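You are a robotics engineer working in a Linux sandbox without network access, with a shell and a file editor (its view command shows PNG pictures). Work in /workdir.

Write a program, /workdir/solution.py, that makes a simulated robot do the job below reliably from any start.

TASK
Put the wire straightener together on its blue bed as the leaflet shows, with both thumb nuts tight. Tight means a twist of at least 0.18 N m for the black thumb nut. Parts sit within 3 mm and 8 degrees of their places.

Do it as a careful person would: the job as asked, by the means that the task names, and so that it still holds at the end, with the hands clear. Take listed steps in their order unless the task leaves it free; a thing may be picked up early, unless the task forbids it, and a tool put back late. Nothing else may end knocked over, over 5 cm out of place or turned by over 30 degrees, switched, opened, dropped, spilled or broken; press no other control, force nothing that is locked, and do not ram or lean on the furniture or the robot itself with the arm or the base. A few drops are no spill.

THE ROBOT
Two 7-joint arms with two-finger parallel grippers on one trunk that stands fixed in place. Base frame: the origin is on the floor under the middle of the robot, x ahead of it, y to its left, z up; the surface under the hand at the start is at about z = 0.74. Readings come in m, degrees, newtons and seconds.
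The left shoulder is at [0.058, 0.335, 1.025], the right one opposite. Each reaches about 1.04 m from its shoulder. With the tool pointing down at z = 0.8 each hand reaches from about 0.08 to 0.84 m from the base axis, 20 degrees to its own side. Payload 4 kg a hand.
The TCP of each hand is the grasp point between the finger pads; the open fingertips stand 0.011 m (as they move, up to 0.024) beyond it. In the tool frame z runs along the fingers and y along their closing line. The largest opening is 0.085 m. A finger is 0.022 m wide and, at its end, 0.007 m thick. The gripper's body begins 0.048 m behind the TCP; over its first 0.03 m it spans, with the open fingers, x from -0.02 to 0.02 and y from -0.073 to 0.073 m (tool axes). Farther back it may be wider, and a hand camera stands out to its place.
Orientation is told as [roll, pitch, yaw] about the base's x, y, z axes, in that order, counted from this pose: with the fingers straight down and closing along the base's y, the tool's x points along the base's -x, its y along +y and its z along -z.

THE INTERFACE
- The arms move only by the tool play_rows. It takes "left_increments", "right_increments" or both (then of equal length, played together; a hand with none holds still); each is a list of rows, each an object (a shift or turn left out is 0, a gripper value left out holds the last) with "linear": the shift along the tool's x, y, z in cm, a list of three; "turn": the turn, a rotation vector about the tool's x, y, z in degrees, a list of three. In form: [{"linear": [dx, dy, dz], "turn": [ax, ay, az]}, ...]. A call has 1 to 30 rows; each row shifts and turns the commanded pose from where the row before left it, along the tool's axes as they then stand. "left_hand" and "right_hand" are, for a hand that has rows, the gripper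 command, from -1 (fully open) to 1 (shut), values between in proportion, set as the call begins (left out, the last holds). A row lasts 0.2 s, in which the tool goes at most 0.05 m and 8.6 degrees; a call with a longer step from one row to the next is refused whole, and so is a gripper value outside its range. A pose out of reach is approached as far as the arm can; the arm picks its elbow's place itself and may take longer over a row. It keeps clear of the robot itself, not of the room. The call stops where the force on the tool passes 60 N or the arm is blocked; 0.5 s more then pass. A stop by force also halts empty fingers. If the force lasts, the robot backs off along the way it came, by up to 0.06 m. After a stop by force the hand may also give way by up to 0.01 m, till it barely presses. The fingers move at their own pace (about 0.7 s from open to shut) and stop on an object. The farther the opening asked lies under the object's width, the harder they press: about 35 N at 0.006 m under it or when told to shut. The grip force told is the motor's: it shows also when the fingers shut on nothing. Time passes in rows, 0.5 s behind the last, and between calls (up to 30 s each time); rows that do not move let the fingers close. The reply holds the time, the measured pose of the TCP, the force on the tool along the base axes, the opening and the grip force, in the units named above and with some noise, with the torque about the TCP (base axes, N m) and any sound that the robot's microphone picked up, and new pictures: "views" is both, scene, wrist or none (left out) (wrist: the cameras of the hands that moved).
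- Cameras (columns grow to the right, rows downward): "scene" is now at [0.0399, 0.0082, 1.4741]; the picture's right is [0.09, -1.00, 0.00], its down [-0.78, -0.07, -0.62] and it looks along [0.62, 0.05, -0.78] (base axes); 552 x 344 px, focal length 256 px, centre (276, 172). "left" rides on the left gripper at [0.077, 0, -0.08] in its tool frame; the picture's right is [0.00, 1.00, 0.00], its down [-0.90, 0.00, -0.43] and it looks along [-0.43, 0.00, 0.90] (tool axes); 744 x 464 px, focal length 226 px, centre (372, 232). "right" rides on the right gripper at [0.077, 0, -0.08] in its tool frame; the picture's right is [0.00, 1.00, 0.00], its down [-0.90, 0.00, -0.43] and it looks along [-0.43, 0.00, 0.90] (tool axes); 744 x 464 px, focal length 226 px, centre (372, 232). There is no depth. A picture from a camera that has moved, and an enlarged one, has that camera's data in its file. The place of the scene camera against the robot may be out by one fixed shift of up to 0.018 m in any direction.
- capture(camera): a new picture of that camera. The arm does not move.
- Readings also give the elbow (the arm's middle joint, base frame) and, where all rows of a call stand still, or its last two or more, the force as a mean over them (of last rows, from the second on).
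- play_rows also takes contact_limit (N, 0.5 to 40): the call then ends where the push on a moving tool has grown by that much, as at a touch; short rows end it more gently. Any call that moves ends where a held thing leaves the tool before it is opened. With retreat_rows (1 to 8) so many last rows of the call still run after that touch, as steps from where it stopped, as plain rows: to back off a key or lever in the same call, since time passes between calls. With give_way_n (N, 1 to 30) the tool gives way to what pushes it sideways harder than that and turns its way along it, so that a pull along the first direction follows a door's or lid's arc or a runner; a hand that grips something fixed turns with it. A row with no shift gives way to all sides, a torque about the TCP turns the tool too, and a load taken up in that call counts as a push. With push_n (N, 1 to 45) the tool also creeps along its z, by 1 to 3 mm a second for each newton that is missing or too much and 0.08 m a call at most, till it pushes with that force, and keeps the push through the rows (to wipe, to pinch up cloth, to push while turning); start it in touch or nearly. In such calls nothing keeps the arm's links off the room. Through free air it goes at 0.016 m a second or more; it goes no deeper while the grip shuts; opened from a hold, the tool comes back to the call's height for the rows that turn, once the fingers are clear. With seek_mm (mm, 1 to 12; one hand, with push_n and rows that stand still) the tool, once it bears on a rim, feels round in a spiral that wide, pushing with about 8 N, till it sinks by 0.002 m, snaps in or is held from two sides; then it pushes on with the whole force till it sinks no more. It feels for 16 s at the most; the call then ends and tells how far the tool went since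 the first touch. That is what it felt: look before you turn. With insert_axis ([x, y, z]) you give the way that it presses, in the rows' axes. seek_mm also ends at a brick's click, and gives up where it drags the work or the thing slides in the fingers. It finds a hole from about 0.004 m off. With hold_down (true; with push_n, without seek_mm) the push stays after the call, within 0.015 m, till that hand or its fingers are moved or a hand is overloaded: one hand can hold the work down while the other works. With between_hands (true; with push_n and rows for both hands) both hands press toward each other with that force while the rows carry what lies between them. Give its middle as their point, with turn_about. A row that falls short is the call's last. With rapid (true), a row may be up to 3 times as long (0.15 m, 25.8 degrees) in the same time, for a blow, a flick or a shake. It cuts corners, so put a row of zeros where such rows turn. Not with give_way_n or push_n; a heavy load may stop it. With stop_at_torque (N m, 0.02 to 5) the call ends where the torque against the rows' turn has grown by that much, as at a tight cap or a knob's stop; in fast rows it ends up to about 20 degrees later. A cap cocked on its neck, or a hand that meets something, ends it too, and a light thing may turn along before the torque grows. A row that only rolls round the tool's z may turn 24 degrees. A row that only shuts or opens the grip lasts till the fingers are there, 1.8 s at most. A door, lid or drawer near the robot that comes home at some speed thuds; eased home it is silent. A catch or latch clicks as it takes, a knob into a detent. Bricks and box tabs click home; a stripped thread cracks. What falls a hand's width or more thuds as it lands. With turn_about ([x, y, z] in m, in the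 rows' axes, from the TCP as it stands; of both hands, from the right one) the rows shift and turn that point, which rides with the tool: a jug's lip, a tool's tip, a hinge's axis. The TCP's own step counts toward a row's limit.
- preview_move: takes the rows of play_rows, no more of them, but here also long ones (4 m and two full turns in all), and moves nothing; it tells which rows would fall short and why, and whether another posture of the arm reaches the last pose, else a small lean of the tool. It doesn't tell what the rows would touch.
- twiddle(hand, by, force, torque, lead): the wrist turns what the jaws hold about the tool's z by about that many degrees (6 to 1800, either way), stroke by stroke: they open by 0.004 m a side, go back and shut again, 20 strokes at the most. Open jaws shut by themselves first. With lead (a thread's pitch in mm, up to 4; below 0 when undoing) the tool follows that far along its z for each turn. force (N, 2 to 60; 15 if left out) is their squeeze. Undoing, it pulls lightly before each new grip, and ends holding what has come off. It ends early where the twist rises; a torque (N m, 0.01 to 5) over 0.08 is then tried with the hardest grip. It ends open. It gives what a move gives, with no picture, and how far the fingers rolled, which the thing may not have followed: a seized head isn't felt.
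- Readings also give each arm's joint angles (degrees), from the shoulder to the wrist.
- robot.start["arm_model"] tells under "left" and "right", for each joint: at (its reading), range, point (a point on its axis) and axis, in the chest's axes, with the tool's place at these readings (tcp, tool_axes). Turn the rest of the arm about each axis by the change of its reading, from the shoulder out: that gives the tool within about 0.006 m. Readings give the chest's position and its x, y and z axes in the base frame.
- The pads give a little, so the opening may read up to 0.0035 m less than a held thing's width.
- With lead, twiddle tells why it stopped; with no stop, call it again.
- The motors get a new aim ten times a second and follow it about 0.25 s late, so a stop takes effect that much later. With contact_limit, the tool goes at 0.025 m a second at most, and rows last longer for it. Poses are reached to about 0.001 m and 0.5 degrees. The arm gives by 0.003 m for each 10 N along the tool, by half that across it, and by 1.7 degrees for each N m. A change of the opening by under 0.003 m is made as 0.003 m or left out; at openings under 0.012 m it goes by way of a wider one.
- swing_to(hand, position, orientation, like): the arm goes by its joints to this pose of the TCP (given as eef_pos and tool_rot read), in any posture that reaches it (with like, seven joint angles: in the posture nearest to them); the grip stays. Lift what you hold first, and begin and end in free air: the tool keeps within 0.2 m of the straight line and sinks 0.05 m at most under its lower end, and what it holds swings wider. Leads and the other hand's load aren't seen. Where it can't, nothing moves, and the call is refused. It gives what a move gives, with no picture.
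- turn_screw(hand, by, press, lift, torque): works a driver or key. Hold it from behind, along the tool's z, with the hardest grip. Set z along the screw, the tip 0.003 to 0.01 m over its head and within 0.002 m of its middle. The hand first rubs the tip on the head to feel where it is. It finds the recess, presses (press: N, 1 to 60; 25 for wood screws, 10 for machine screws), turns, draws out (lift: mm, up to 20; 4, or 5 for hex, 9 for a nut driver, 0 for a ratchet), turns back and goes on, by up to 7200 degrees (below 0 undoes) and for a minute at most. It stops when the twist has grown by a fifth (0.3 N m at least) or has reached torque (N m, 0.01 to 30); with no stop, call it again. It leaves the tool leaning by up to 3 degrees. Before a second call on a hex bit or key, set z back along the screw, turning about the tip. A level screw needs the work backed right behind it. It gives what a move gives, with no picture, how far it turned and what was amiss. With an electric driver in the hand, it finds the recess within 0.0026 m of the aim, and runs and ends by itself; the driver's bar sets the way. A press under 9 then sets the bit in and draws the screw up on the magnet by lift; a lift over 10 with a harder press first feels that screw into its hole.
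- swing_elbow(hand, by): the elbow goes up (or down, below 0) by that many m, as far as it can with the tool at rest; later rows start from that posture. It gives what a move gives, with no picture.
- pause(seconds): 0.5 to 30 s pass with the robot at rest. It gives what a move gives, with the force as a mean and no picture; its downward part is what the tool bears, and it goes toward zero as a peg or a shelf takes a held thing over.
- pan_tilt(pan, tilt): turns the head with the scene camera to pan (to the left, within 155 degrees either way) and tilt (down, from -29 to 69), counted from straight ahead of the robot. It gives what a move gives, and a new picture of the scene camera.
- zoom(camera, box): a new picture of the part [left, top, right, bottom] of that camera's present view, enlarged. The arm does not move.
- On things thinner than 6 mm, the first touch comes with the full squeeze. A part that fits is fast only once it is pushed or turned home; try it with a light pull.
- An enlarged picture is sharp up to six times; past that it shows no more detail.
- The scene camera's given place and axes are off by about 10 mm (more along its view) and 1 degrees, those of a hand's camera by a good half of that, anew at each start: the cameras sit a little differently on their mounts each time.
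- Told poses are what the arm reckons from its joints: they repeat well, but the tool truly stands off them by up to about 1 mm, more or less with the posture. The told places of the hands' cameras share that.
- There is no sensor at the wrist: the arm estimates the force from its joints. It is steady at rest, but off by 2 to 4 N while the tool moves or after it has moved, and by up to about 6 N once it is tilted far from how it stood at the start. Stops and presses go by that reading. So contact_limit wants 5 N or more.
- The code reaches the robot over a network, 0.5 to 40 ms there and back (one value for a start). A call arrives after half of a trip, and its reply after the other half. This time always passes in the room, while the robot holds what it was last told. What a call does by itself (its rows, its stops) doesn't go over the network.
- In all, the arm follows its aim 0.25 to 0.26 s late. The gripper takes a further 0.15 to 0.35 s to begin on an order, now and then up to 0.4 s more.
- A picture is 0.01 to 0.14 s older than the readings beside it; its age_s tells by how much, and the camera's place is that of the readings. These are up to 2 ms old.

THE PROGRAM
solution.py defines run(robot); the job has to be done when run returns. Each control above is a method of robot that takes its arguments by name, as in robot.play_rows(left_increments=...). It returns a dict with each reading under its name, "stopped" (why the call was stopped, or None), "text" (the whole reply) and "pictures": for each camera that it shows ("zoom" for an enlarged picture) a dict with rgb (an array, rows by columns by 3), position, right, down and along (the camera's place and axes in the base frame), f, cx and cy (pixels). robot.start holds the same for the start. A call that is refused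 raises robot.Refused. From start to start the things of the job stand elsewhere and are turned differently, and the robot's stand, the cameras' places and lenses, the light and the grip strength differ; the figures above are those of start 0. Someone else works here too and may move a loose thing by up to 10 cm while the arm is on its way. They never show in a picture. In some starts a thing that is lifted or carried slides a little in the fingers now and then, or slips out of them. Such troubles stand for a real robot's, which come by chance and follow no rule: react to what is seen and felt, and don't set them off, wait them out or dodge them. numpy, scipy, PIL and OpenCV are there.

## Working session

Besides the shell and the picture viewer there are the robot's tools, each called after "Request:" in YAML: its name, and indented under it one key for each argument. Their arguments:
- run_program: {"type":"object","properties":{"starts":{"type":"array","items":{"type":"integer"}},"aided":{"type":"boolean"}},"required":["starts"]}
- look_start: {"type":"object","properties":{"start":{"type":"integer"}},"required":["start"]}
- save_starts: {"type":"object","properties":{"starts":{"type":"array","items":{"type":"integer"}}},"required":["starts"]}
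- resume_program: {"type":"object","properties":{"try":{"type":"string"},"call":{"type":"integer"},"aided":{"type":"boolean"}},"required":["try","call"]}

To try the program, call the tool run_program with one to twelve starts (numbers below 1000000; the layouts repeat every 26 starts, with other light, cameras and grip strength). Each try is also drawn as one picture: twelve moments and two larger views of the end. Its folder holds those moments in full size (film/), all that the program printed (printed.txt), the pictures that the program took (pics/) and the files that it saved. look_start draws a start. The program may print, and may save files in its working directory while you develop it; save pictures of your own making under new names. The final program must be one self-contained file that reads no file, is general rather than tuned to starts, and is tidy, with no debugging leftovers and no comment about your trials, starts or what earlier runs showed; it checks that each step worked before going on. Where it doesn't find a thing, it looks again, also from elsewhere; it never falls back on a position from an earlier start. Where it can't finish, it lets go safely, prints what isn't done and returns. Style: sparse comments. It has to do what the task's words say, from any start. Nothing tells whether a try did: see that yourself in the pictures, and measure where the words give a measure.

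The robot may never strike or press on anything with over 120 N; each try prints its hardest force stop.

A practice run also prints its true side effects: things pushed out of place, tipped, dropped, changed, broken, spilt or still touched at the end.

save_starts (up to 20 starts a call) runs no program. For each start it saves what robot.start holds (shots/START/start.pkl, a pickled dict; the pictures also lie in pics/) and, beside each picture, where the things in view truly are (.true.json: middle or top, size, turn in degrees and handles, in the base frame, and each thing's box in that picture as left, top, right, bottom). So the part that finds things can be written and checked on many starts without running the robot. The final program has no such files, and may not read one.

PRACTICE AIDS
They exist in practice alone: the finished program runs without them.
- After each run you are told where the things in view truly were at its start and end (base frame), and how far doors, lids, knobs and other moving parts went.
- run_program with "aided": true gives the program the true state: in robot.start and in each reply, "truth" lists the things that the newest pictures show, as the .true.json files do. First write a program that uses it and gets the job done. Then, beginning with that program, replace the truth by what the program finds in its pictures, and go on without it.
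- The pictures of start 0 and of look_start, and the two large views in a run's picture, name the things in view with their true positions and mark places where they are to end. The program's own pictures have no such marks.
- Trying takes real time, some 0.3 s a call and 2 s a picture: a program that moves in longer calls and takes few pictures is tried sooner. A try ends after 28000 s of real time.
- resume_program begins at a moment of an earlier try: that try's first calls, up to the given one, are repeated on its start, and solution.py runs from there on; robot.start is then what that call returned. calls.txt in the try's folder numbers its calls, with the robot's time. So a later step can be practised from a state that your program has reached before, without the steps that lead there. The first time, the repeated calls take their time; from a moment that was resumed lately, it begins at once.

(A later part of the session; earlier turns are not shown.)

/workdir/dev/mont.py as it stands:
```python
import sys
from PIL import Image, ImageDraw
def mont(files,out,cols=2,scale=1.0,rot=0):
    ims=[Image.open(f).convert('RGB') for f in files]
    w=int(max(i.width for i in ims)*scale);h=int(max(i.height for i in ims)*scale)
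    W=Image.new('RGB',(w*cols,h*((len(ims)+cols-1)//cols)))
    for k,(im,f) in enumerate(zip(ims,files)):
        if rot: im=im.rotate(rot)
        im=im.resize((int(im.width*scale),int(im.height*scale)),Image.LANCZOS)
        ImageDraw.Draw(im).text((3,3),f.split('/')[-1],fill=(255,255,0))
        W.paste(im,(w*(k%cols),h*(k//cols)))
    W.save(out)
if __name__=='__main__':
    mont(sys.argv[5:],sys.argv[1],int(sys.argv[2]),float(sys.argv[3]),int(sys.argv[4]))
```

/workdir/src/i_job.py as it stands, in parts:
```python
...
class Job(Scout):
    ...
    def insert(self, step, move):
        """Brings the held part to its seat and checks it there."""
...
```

Request:
run_program:
  starts: [35,38,42,46,50,63]

```text
start 35: the program ran to its end; ended at 1533 s after 457 calls; force stops 0; side effects: none; picture: runs/046_start35/film.png
truly, at the start (base frame, m): slide block middle [0.586, 0.22, 0.771], turned 147.0 degrees; white wire guide middle [0.534, -0.062, 0.773], turned 89.0 degrees; slide block middle [0.566, 0.006, 0.771], turned 176.0 degrees; white wire guide middle [0.497, -0.121, 0.773], turned 63.0 degrees; brass spacer middle [0.736, 0.25, 0.763], turned 127.0 degrees; brass spacer middle [0.668, 0.358, 0.763], turned 67.0 degrees; brass spacer middle [0.63, 0.369, 0.763], turned -87.0 degrees; grooved roller middle [0.785, 0.236, 0.765], turned 128.0 degrees; grooved roller middle [0.61, 0.475, 0.765], turned 81.0 degrees; grooved roller middle [0.756, 0.445, 0.765], turned -105.0 degrees; grooved roller middle [0.795, 0.306, 0.765], turned -110.0 degrees; grooved roller middle [0.789, 0.374, 0.765], turned 110.0 degrees; red setting bar middle [0.723, -0.11, 0.771], turned -175.0 degrees; yellow keeper plate middle [0.75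, -0.23, 0.773], turned -90.0 degrees; black thumb nut middle [0.689, -0.201, 0.766], turned -38.0 degrees; black thumb nut middle [0.659, -0.392, 0.751], turned -168.0 degrees
truly, at the end (base frame, m): slide block middle [0.632, 0.085, 0.788], turned -90.0 degrees; white wire guide middle [0.655, 0.171, 0.79], turned -90.0 degrees; slide block middle [0.632, 0.035, 0.788], turned -90.0 degrees; white wire guide middle [0.655, -0.05, 0.79], turned 90.0 degrees; brass spacer middle [0.672, 0.11, 0.78], turned -67.0 degrees; grooved roller middle [0.638, 0.084, 0.792], turned -122.0 degrees; grooved roller middle [0.638, 0.034, 0.792], turned -125.0 degrees; red setting bar middle [0.609, 0.061, 0.788], turned -90.0 degrees; yellow keeper plate middle [0.655, 0.06, 0.804], turned -89.0 degrees; black thumb nut middle [0.638, -0.021, 0.815], turned -169.0 degrees; black thumb nut middle [0.672, 0.141, 0.815], turned -82.0 degrees; green cloth middle [0.643, -0.562, 0.759], its own corners [[0.741, -0.642, 0.741], [0.651, -0.503, 0.744], [0.685, -0.471, 0.758], [0.511, -0.664, 0.741]], 31% lying open
The straightener is assembled and both nuts are tight.

start 38: the program ran to its end; ended at 1507 s after 461 calls; force stops 0; side effects: none; picture: runs/046_start38/film.png
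truly, at the start (base frame, m): slide block middle [0.6, 0.403, 0.771], turned 120.0 degrees; white wire guide middle [0.547, -0.029, 0.773], turned -118.0 degrees; slide block middle [0.568, 0.244, 0.771], turned -136.0 degrees; white wire guide middle [0.499, -0.024, 0.773], turned 151.0 degrees; brass spacer middle [0.684, 0.164, 0.763], turned -145.0 degrees; brass spacer middle [0.667, 0.428, 0.763], turned -85.0 degrees; brass spacer middle [0.724, 0.353, 0.763], turned -9.0 degrees; grooved roller middle [0.756, 0.171, 0.765], turned -95.0 degrees; grooved roller middle [0.612, 0.173, 0.765], turned -5.0 degrees; grooved roller middle [0.788, 0.375, 0.765], turned 136.0 degrees; grooved roller middle [0.775, 0.235, 0.765], turned -90.0 degrees; grooved roller middle [0.641, 0.273, 0.765], turned 37.0 degrees; red setting bar middle [0.65, -0.18, 0.771], turned -90.0 degrees; yellow keeper plate middle [0.75, -0.28, 0.773], turned -90.0 degrees; black thumb nut middle [0.634, -0.418, 0.766], turned 16.0 degrees; black thumb nut middle [0.683, -0.3, 0.766], turned 147.0 degrees
truly, at the end (base frame, m): slide block middle [0.632, 0.035, 0.788], turned -91.0 degrees; white wire guide middle [0.655, -0.1, 0.79], turned -90.0 degrees; slide block middle [0.632, -0.015, 0.788], turned -90.0 degrees; white wire guide middle [0.655, 0.12, 0.79], turned -90.0 degrees; brass spacer middle [0.672, 0.06, 0.78], turned 81.0 degrees; grooved roller middle [0.638, -0.015, 0.792], turned 108.0 degrees; grooved roller middle [0.638, 0.035, 0.792], turned 128.0 degrees; red setting bar middle [0.609, 0.01, 0.788], turned -90.0 degrees; yellow keeper plate middle [0.656, 0.009, 0.804], turned -90.0 degrees; black thumb nut middle [0.638, -0.071, 0.815], turned -4.0 degrees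; black thumb nut middle [0.672, 0.091, 0.815], turned 52.0 degrees; green cloth middle [0.643, -0.612, 0.759], its own corners [[0.741, -0.692, 0.741], [0.651, -0.553, 0.744], [0.685, -0.521, 0.758], [0.511, -0.714, 0.741]], 31% lying open
The straightener is assembled and both nuts are tight.

start 42: the program ran to its end; ended at 1586 s after 471 calls; force stops 0; side effects: none; picture: runs/046_start42/film.png
truly, at the start (base frame, m): slide block middle [0.533, 0.222, 0.771], turned -141.0 degrees; white wire guide middle [0.463, -0.07, 0.773], turned 97.0 degrees; slide block middle [0.534, 0.343, 0.771], turned -19.0 degrees; white wire guide middle [0.534, -0.09, 0.773], turned 56.0 degrees; brass spacer middle [0.715, 0.105, 0.763], turned 29.0 degrees; brass spacer middle [0.593, 0.476, 0.763], turned 108.0 degrees; brass spacer middle [0.552, 0.388, 0.763], turned 99.0 degrees; grooved roller middle [0.73, -0.011, 0.765], turned -110.0 degrees; grooved roller middle [0.619, 0.3, 0.765], turned 118.0 degrees; grooved roller middle [0.605, 0.363, 0.765], turned -48.0 degrees; grooved roller middle [0.706, 0.441, 0.765], turned -166.0 degrees; grooved roller middle [0.635, 0.443, 0.765], turned -89.0 degrees; red setting bar middle [0.677, -0.104, 0.771], turned -1.0 degrees; yellow keeper plate middle [0.7, -0.23, 0.773], turned -90.0 degrees; black thumb nut middle [0.833, -0.254, 0.748], turned -125.0 degrees; black thumb nut middle [0.611, -0.214, 0.766], turned 153.0 degrees
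truly, at the end (base frame, m): slide block middle [0.582, 0.035, 0.788], turned -90.0 degrees; white wire guide middle [0.605, 0.17, 0.79], turned 90.0 degrees; slide block middle [0.582, 0.086, 0.788], turned -90.0 degrees; white wire guide middle [0.605, -0.05, 0.79], turned 90.0 degrees; brass spacer middle [0.622, 0.11, 0.78], turned 113.0 degrees; grooved roller middle [0.589, 0.035, 0.792], turned -138.0 degrees; grooved roller middle [0.589, 0.086, 0.792], turned -61.0 degrees; red setting bar middle [0.56, 0.061, 0.788], turned 90.0 degrees; yellow keeper plate middle [0.606, 0.06, 0.804], turned -90.0 degrees; black thumb nut middle [0.622, 0.141, 0.815], turned -22.0 degrees; black thumb nut middle [0.588, -0.021, 0.815], turned -155.0 degrees; green cloth middle [0.593, -0.562, 0.759], its own corners [[0.691, -0.642, 0.741], [0.601, -0.503, 0.744], [0.635, -0.471, 0.758], [0.461, -0.664, 0.741]], 31% lying open
The straightener is assembled and both nuts are tight.

start 46: the program ran to its end; ended at 1391 s after 411 calls; force stops 0; side effects: none; picture: runs/046_start46/film.png
truly, at the start (base frame, m): slide block middle [0.529, 0.31, 0.771], turned -90.0 degrees; white wire guide middle [0.517, -0.018, 0.773], turned -72.0 degrees; slide block middle [0.518, 0.256, 0.771], turned 4.0 degrees; white wire guide middle [0.418, 0.012, 0.75], turned 143.0 degrees; brass spacer middle [0.738, 0.419, 0.763], turned 109.0 degrees; brass spacer middle [0.662, 0.353, 0.763], turned 124.0 degrees; grooved roller middle [0.625, 0.308, 0.765], turned -79.0 degrees; grooved roller middle [0.554, 0.519, 0.765], turned 20.0 degrees; grooved roller middle [0.551, 0.431, 0.765], turned 11.0 degrees; grooved roller middle [0.74, 0.514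, 0.765], turned -154.0 degrees; grooved roller middle [0.673, 0.48, 0.765], turned 18.0 degrees; red setting bar middle [0.708, 0.022, 0.771], turned 118.0 degrees; yellow keeper plate middle [0.7, -0.18, 0.773], turned -90.0 degrees; black thumb nut middle [0.627, -0.112, 0.766], turned -134.0 degrees; black thumb nut middle [0.572, -0.324, 0.766], turned -49.0 degrees; blue straightener bed middle [0.605, 0.11, 0.788], turned -90.0 degrees
truly, at the end (base frame, m): slide block middle [0.582, 0.136, 0.788], turned -90.0 degrees; white wire guide middle [0.605, 0.0, 0.79], turned -91.0 degrees; slide block middle [0.582, 0.086, 0.788], turned -90.0 degrees; white wire guide middle [0.605, 0.221, 0.79], turned -90.0 degrees; brass spacer middle [0.622, 0.06, 0.78], turned -157.0 degrees; brass spacer middle [0.622, 0.16, 0.78], turned -41.0 degrees; brass spacer middle [0.622, 0.111, 0.78], turned -131.0 degrees; grooved roller middle [0.622, 0.06, 0.792], turned -65.0 degrees; grooved roller middle [0.622, 0.16, 0.792], turned -21.0 degrees; grooved roller middle [0.588, 0.086, 0.792], turned 3.0 degrees; grooved roller middle [0.588, 0.136, 0.792], turned 175.0 degrees; grooved roller middle [0.622, 0.11, 0.792], turned -148.0 degrees; red setting bar middle [0.559, 0.11, 0.788], turned 90.0 degrees; yellow keeper plate middle [0.605, 0.111, 0.804], turned -90.0 degrees; black thumb nut middle [0.622, 0.191, 0.815], turned -68.0 degrees; black thumb nut middle [0.588, 0.029, 0.815], turned 12.0 degrees
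The straightener is assembled and both nuts are tight.

start 50: the program ran to its end; ended at 1393 s after 422 calls; force stops 0; side effects: none; picture: runs/046_start50/film.png
truly, at the start (base frame, m): slide block middle [0.549, 0.267, 0.771], turned -163.0 degrees; white wire guide middle [0.547, -0.34, 0.773], turned -129.0 degrees; slide block middle [0.542, 0.348, 0.771], turned -142.0 degrees; white wire guide middle [0.423, -0.027, 0.746], turned 58.0 degrees; brass spacer middle [0.727, 0.134, 0.763], turned -11.0 degrees; brass spacer middle [0.741, 0.351, 0.763], turned 81.0 degrees; brass spacer middle [0.773, 0.407, 0.745], turned 115.0 degrees; grooved roller middle [0.706, 0.201, 0.765], turned -26.0 degrees; grooved roller middle [0.665, 0.32, 0.765], turned -90.0 degrees; grooved roller middle [0.692, 0.386, 0.765], turned 1.0 degrees; grooved roller middle [0.706, 0.476, 0.765], turned -30.0 degrees; grooved roller middle [0.568, 0.421, 0.765], turned -123.0 degrees; red setting bar middle [0.61, -0.145, 0.771], turned 176.0 degrees; yellow keeper plate middle [0.7, -0.23, 0.773], turned -90.0 degrees; black thumb nut middle [0.561, -0.202, 0.766], turned 70.0 degrees; black thumb nut middle [0.617, -0.318, 0.766], turned 50.0 degrees
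truly, at the end (base frame, m): white wire guide middle [0.605, -0.05, 0.79], turned -88.0 degrees; white wire guide middle [0.605, 0.17, 0.79], turned -91.0 degrees; brass spacer middle [0.622, 0.11, 0.78], turned -156.0 degrees; grooved roller middle [0.622, 0.01, 0.792], turned -12.0 degrees; grooved roller middle [0.588, 0.035, 0.792], turned -92.0 degrees; grooved roller middle [0.622, 0.061, 0.792], turned -103.0 degrees; grooved roller middle [0.622, 0.111, 0.792], turned 132.0 degrees; grooved roller middle [0.588, 0.085, 0.792], turned -49.0 degrees; red setting bar middle [0.559, 0.061, 0.788], turned -90.0 degrees; yellow keeper plate middle [0.605, 0.06, 0.804], turned -90.0 degrees; black thumb nut middle [0.622, 0.141, 0.815], turned -64.0 degrees; black thumb nut middle [0.588, -0.021, 0.815], turned -5.0 degrees; green cloth middle [0.593, -0.562, 0.759], its own corners [[0.691, -0.642, 0.741], [0.601, -0.503, 0.744], [0.635, -0.471, 0.758], [0.461, -0.664, 0.741]], 31% lying open
The straightener is assembled and both nuts are tight.

start 63: the program ran to its end; ended at 2040 s after 566 calls; force stops 0; side effects: none; picture: runs/046_start63/film.png
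truly, at the start (base frame, m): slide block middle [0.483, 0.061, 0.764], turned -67.0 degrees; white wire guide middle [0.594, -0.13, 0.773], turned 70.0 degrees; slide block middle [0.577, 0.452, 0.771], turned 160.0 degrees; white wire guide middle [0.524, -0.091, 0.773], turned -108.0 degrees; brass spacer middle [0.716, 0.323, 0.763], turned 82.0 degrees; brass spacer middle [0.662, 0.476, 0.763], turned -25.0 degrees; brass spacer middle [0.758, 0.49, 0.763], turned 120.0 degrees; grooved roller middle [0.643, 0.27, 0.765], turned -134.0 degrees; grooved roller middle [0.731, 0.444, 0.765], turned 96.0 degrees; grooved roller middle [0.701, 0.531, 0.765], turned -141.0 degrees; grooved roller middle [0.826, 0.474, 0.757], turned -93.0 degrees; grooved roller middle [0.803, 0.378, 0.765], turned -179.0 degrees; red setting bar middle [0.757, 0.16, 0.771], turned -84.0 degrees; yellow keeper plate middle [0.75, -0.18, 0.773], turned -90.0 degrees; black thumb nut middle [0.661, -0.154, 0.766], turned -162.0 degrees; black thumb nut middle [0.601, -0.253, 0.766], turned -6.0 degrees
truly, at the end (base frame, m): slide block middle [0.632, 0.085, 0.788], turned -90.0 degrees; white wire guide middle [0.655, 0.0, 0.79], turned 90.0 degrees; slide block middle [0.632, 0.135, 0.788], turned -90.0 degrees; white wire guide middle [0.656, 0.22, 0.79], turned -90.0 degrees; brass spacer middle [0.672, 0.16, 0.78], turned 20.0 degrees; grooved roller middle [0.672, 0.06, 0.792], turned -118.0 degrees; grooved roller middle [0.672, 0.11, 0.792], turned -110.0 degrees; grooved roller middle [0.672, 0.16, 0.792], turned -166.0 degrees; grooved roller middle [0.639, 0.085, 0.792], turned 85.0 degrees; grooved roller middle [0.639, 0.135, 0.792], turned -165.0 degrees; red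 setting bar middle [0.609, 0.111, 0.788], turned 90.0 degrees; yellow keeper plate middle [0.656, 0.11, 0.804], turned -90.0 degrees; black thumb nut middle [0.672, 0.191, 0.815], turned -58.0 degrees; black thumb nut middle [0.638, 0.029, 0.815], turned -119.0 degrees; green cloth middle [0.642, -0.512, 0.759], its own corners [[0.74, -0.593, 0.741], [0.651, -0.453, 0.744], [0.685, -0.421, 0.758], [0.51, -0.614, 0.741]], 31% lying open
The straightener is assembled and both nuts are tight.
```

```bash
cd /workdir && cmp solution.py /tmp/final_v10.py && for r in 044_start26 044_start30 044_start32 044_start33 046_start35 046_start38 046_start42 046_start46 046_start50 046_start63; do echo $r $(ls runs/$r/pics/*.png | wc -l) $(grep twiddle runs/$r/calls.txt | awk '{printf "%s:%s ", $1,$2}'); done; F=""; for r in 044_start26 044_start30 044_start32 044_start33 046_start35 046_start38 046_start42 046_start46 046_start50 046_start63; do f=$(ls runs/$r/pics/*zoom.png | tail -1); cp $f /tmp/end_$r.png; F="$F /tmp/end_$r.png"; done; python3 dev/mont.py /tmp/ends.png 4 0.55 0 $F; ls runs/046_start63/film
```

```text
044_start26 115 320:856.2 328:932.8 336:985.3 337:997.5 400:1204.9 408:1279.0 416:1333.1 417:1368.6 418:1380.6
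044_start30 182 427:1237.2 435:1311.6 443:1394.2 444:1425.8 445:1458.4 453:1503.3 454:1536.5 455:1561.3 548:1870.2 556:1946.2 564:2030.3 565:2053.2 566:2096.5 574:2163.1 575:2192.2 576:2226.4
044_start32 141 334:892.0 344:973.4 354:1021.5 355:1051.2 473:1446.8 481:1522.0 489:1576.3 490:1588.0
044_start33 119 358:927.9 366:1003.7 374:1047.1 375:1058.8 404:1185.2 412:1259.6 420:1314.2 421:1326.3
046_start35 122 322:900.1 330:976.2 338:1018.7 339:1040.6 424:1345.1 432:1420.6 440:1474.8 441:1486.8
046_start38 132 369:1043.5 377:1118.7 385:1170.5 386:1183.9 430:1326.1 438:1401.3 446:1455.2 447:1467.0
046_start42 134 374:1041.8 382:1115.4 390:1168.5 391:1200.5 435:1345.1 443:1419.9 451:1481.9 452:1526.5 453:1538.3
046_start46 114 334:975.6 342:1050.4 350:1093.6 351:1106.3 377:1213.6 385:1289.3 393:1331.9 394:1343.6
046_start50 113 344:951.6 352:1027.1 360:1080.3 361:1092.1 389:1212.4 397:1287.3 405:1341.3 406:1353.2
046_start63 174 488:1534.1 496:1608.9 504:1671.9 505:1709.1 506:1720.8 532:1824.8 540:1899.6 548:1951.0 549:1985.8 550:1997.7
00_0s.png
01_55s.png
02_92s.png
03_163s.png
04_255s.png
05_384s.png
06_601s.png
07_788s.png
08_1118s.png
09_1544s.png
10_1761s.png
11_2040s.png
```

View /tmp/ends.png

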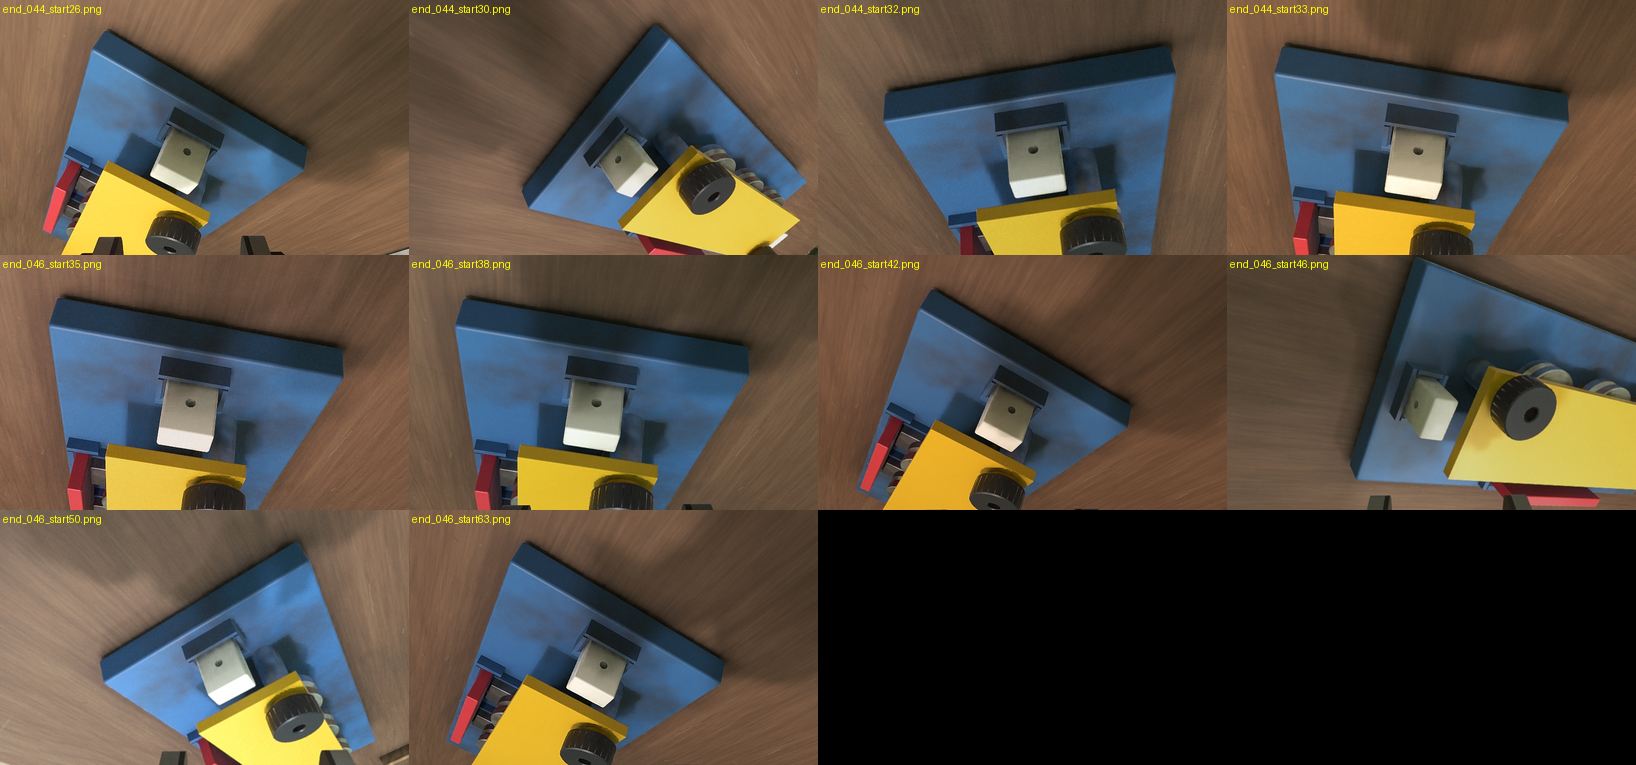

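```bash
cd /workdir && cat > /tmp/pre.py <<'E'
import glob, json, numpy as np, sys
from PIL import Image
sys.path.insert(0,'dev'); from mont import mont
import shutil, cv2
out=[]
for r in "044_start26 044_start30 044_start32 044_start33 046_start35 046_start38 046_start42 046_start46 046_start50 046_start63".split():
    fs=sorted(glob.glob(f'runs/{r}/pics/*zoom.png'))
    best=None
    rows=[]
    for f in fs:
        a=cv2.cvtColor(np.array(Image.open(f).convert('RGB').resize((186,116))),cv2.COLOR_RGB2HSV).astype(int)
        blue=((a[...,0]>95)&(a[...,0]<118)&(a[...,1]>90)).mean()
        yel=((a[...,0]>17)&(a[...,0]<32)&(a[...,1]>150)&(a[...,2]>150)).mean()
        rows.append((f,blue,yel))
    # last picture with much blue and no yellow
    c=[x for x in rows if x[1]>0.12 and x[2]<0.004]
    for k,x in enumerate(c[-2:]):
        o=f'/tmp/pre_{r}_{x[0].split("/")[-1]}'; shutil.copy(x[0],o); out.append(o)
mont(out,'/tmp/pre.png',4,0.55,0)
E
python3 /tmp/pre.py; python3 dev/mont.py /tmp/m63.png 12 0.19 0 $(ls runs/046_start63/pics/*.png | sed -n '30,150p')
```

```text
(no output)
```

View /tmp/pre.png

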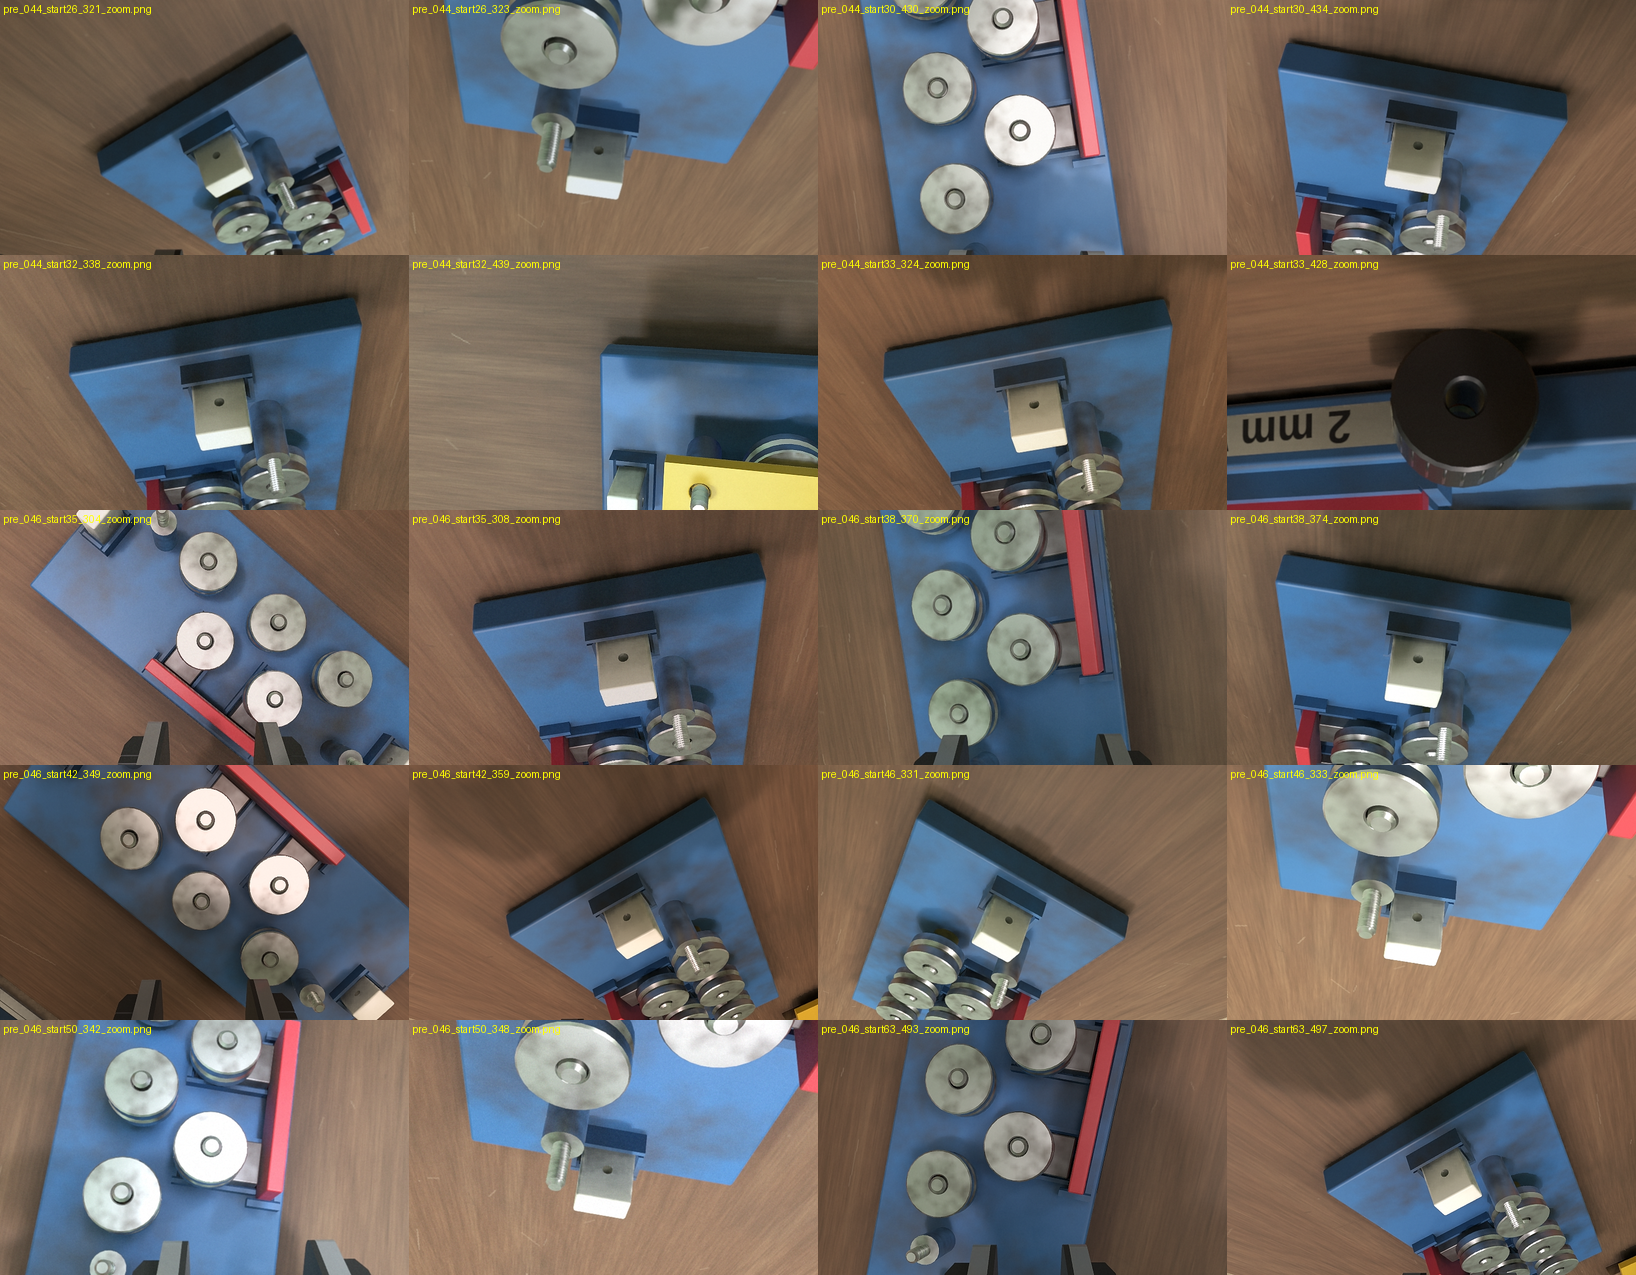

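View /tmp/m63.png

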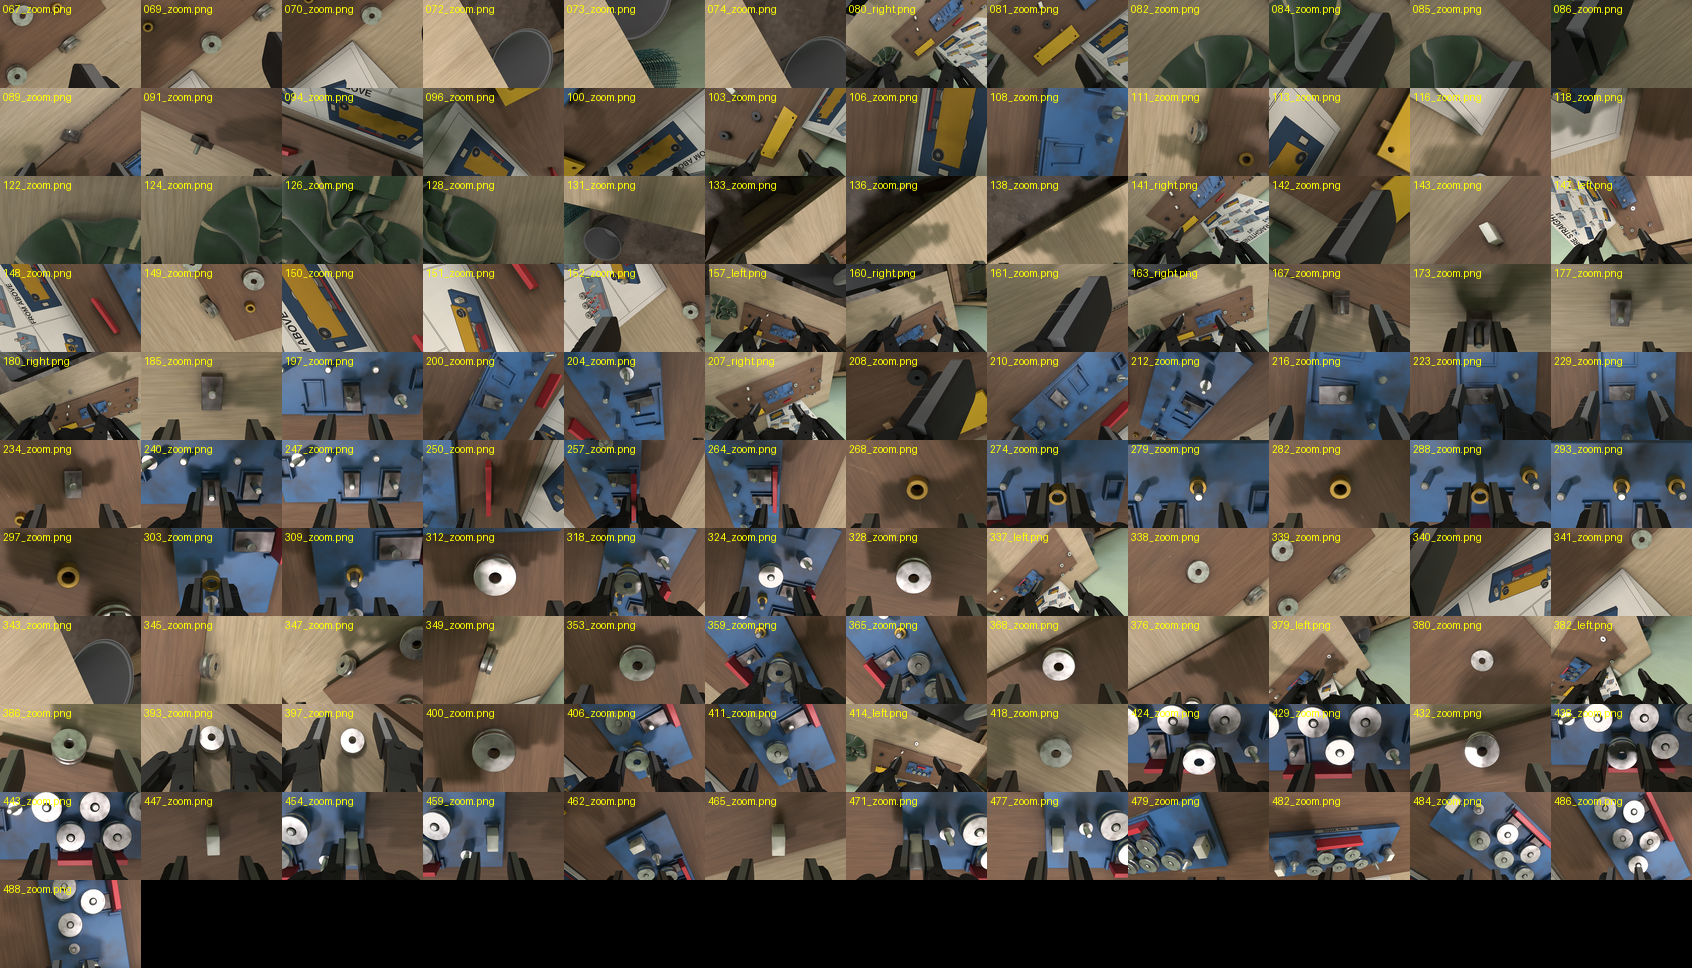

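```bash
cd /workdir && sel(){ ls runs/$1/pics/*.png | awk -F/ -v a=$2 -v b=$3 '{n=substr($NF,1,3)+0; if(n>=a&&n<=b)print}'; }; python3 dev/mont.py /tmp/ma.png 14 0.17 0 $(sel 044_start33 80 999) $(sel 044_start32 100 999); python3 dev/mont.py /tmp/mb.png 14 0.17 0 $(sel 044_start30 100 999) $(sel 044_start26 70 999);  python3 dev/mont.py /tmp/mc.png 14 0.17 0 $(sel 046_start35 70 999) $(sel 046_start38 90 999); python3 dev/mont.py /tmp/md.png 14 0.17 0 $(sel 046_start42 90 999) $(sel 046_start46 90 420) $(sel 046_start50 80 440)
```

```text
(no output)
```

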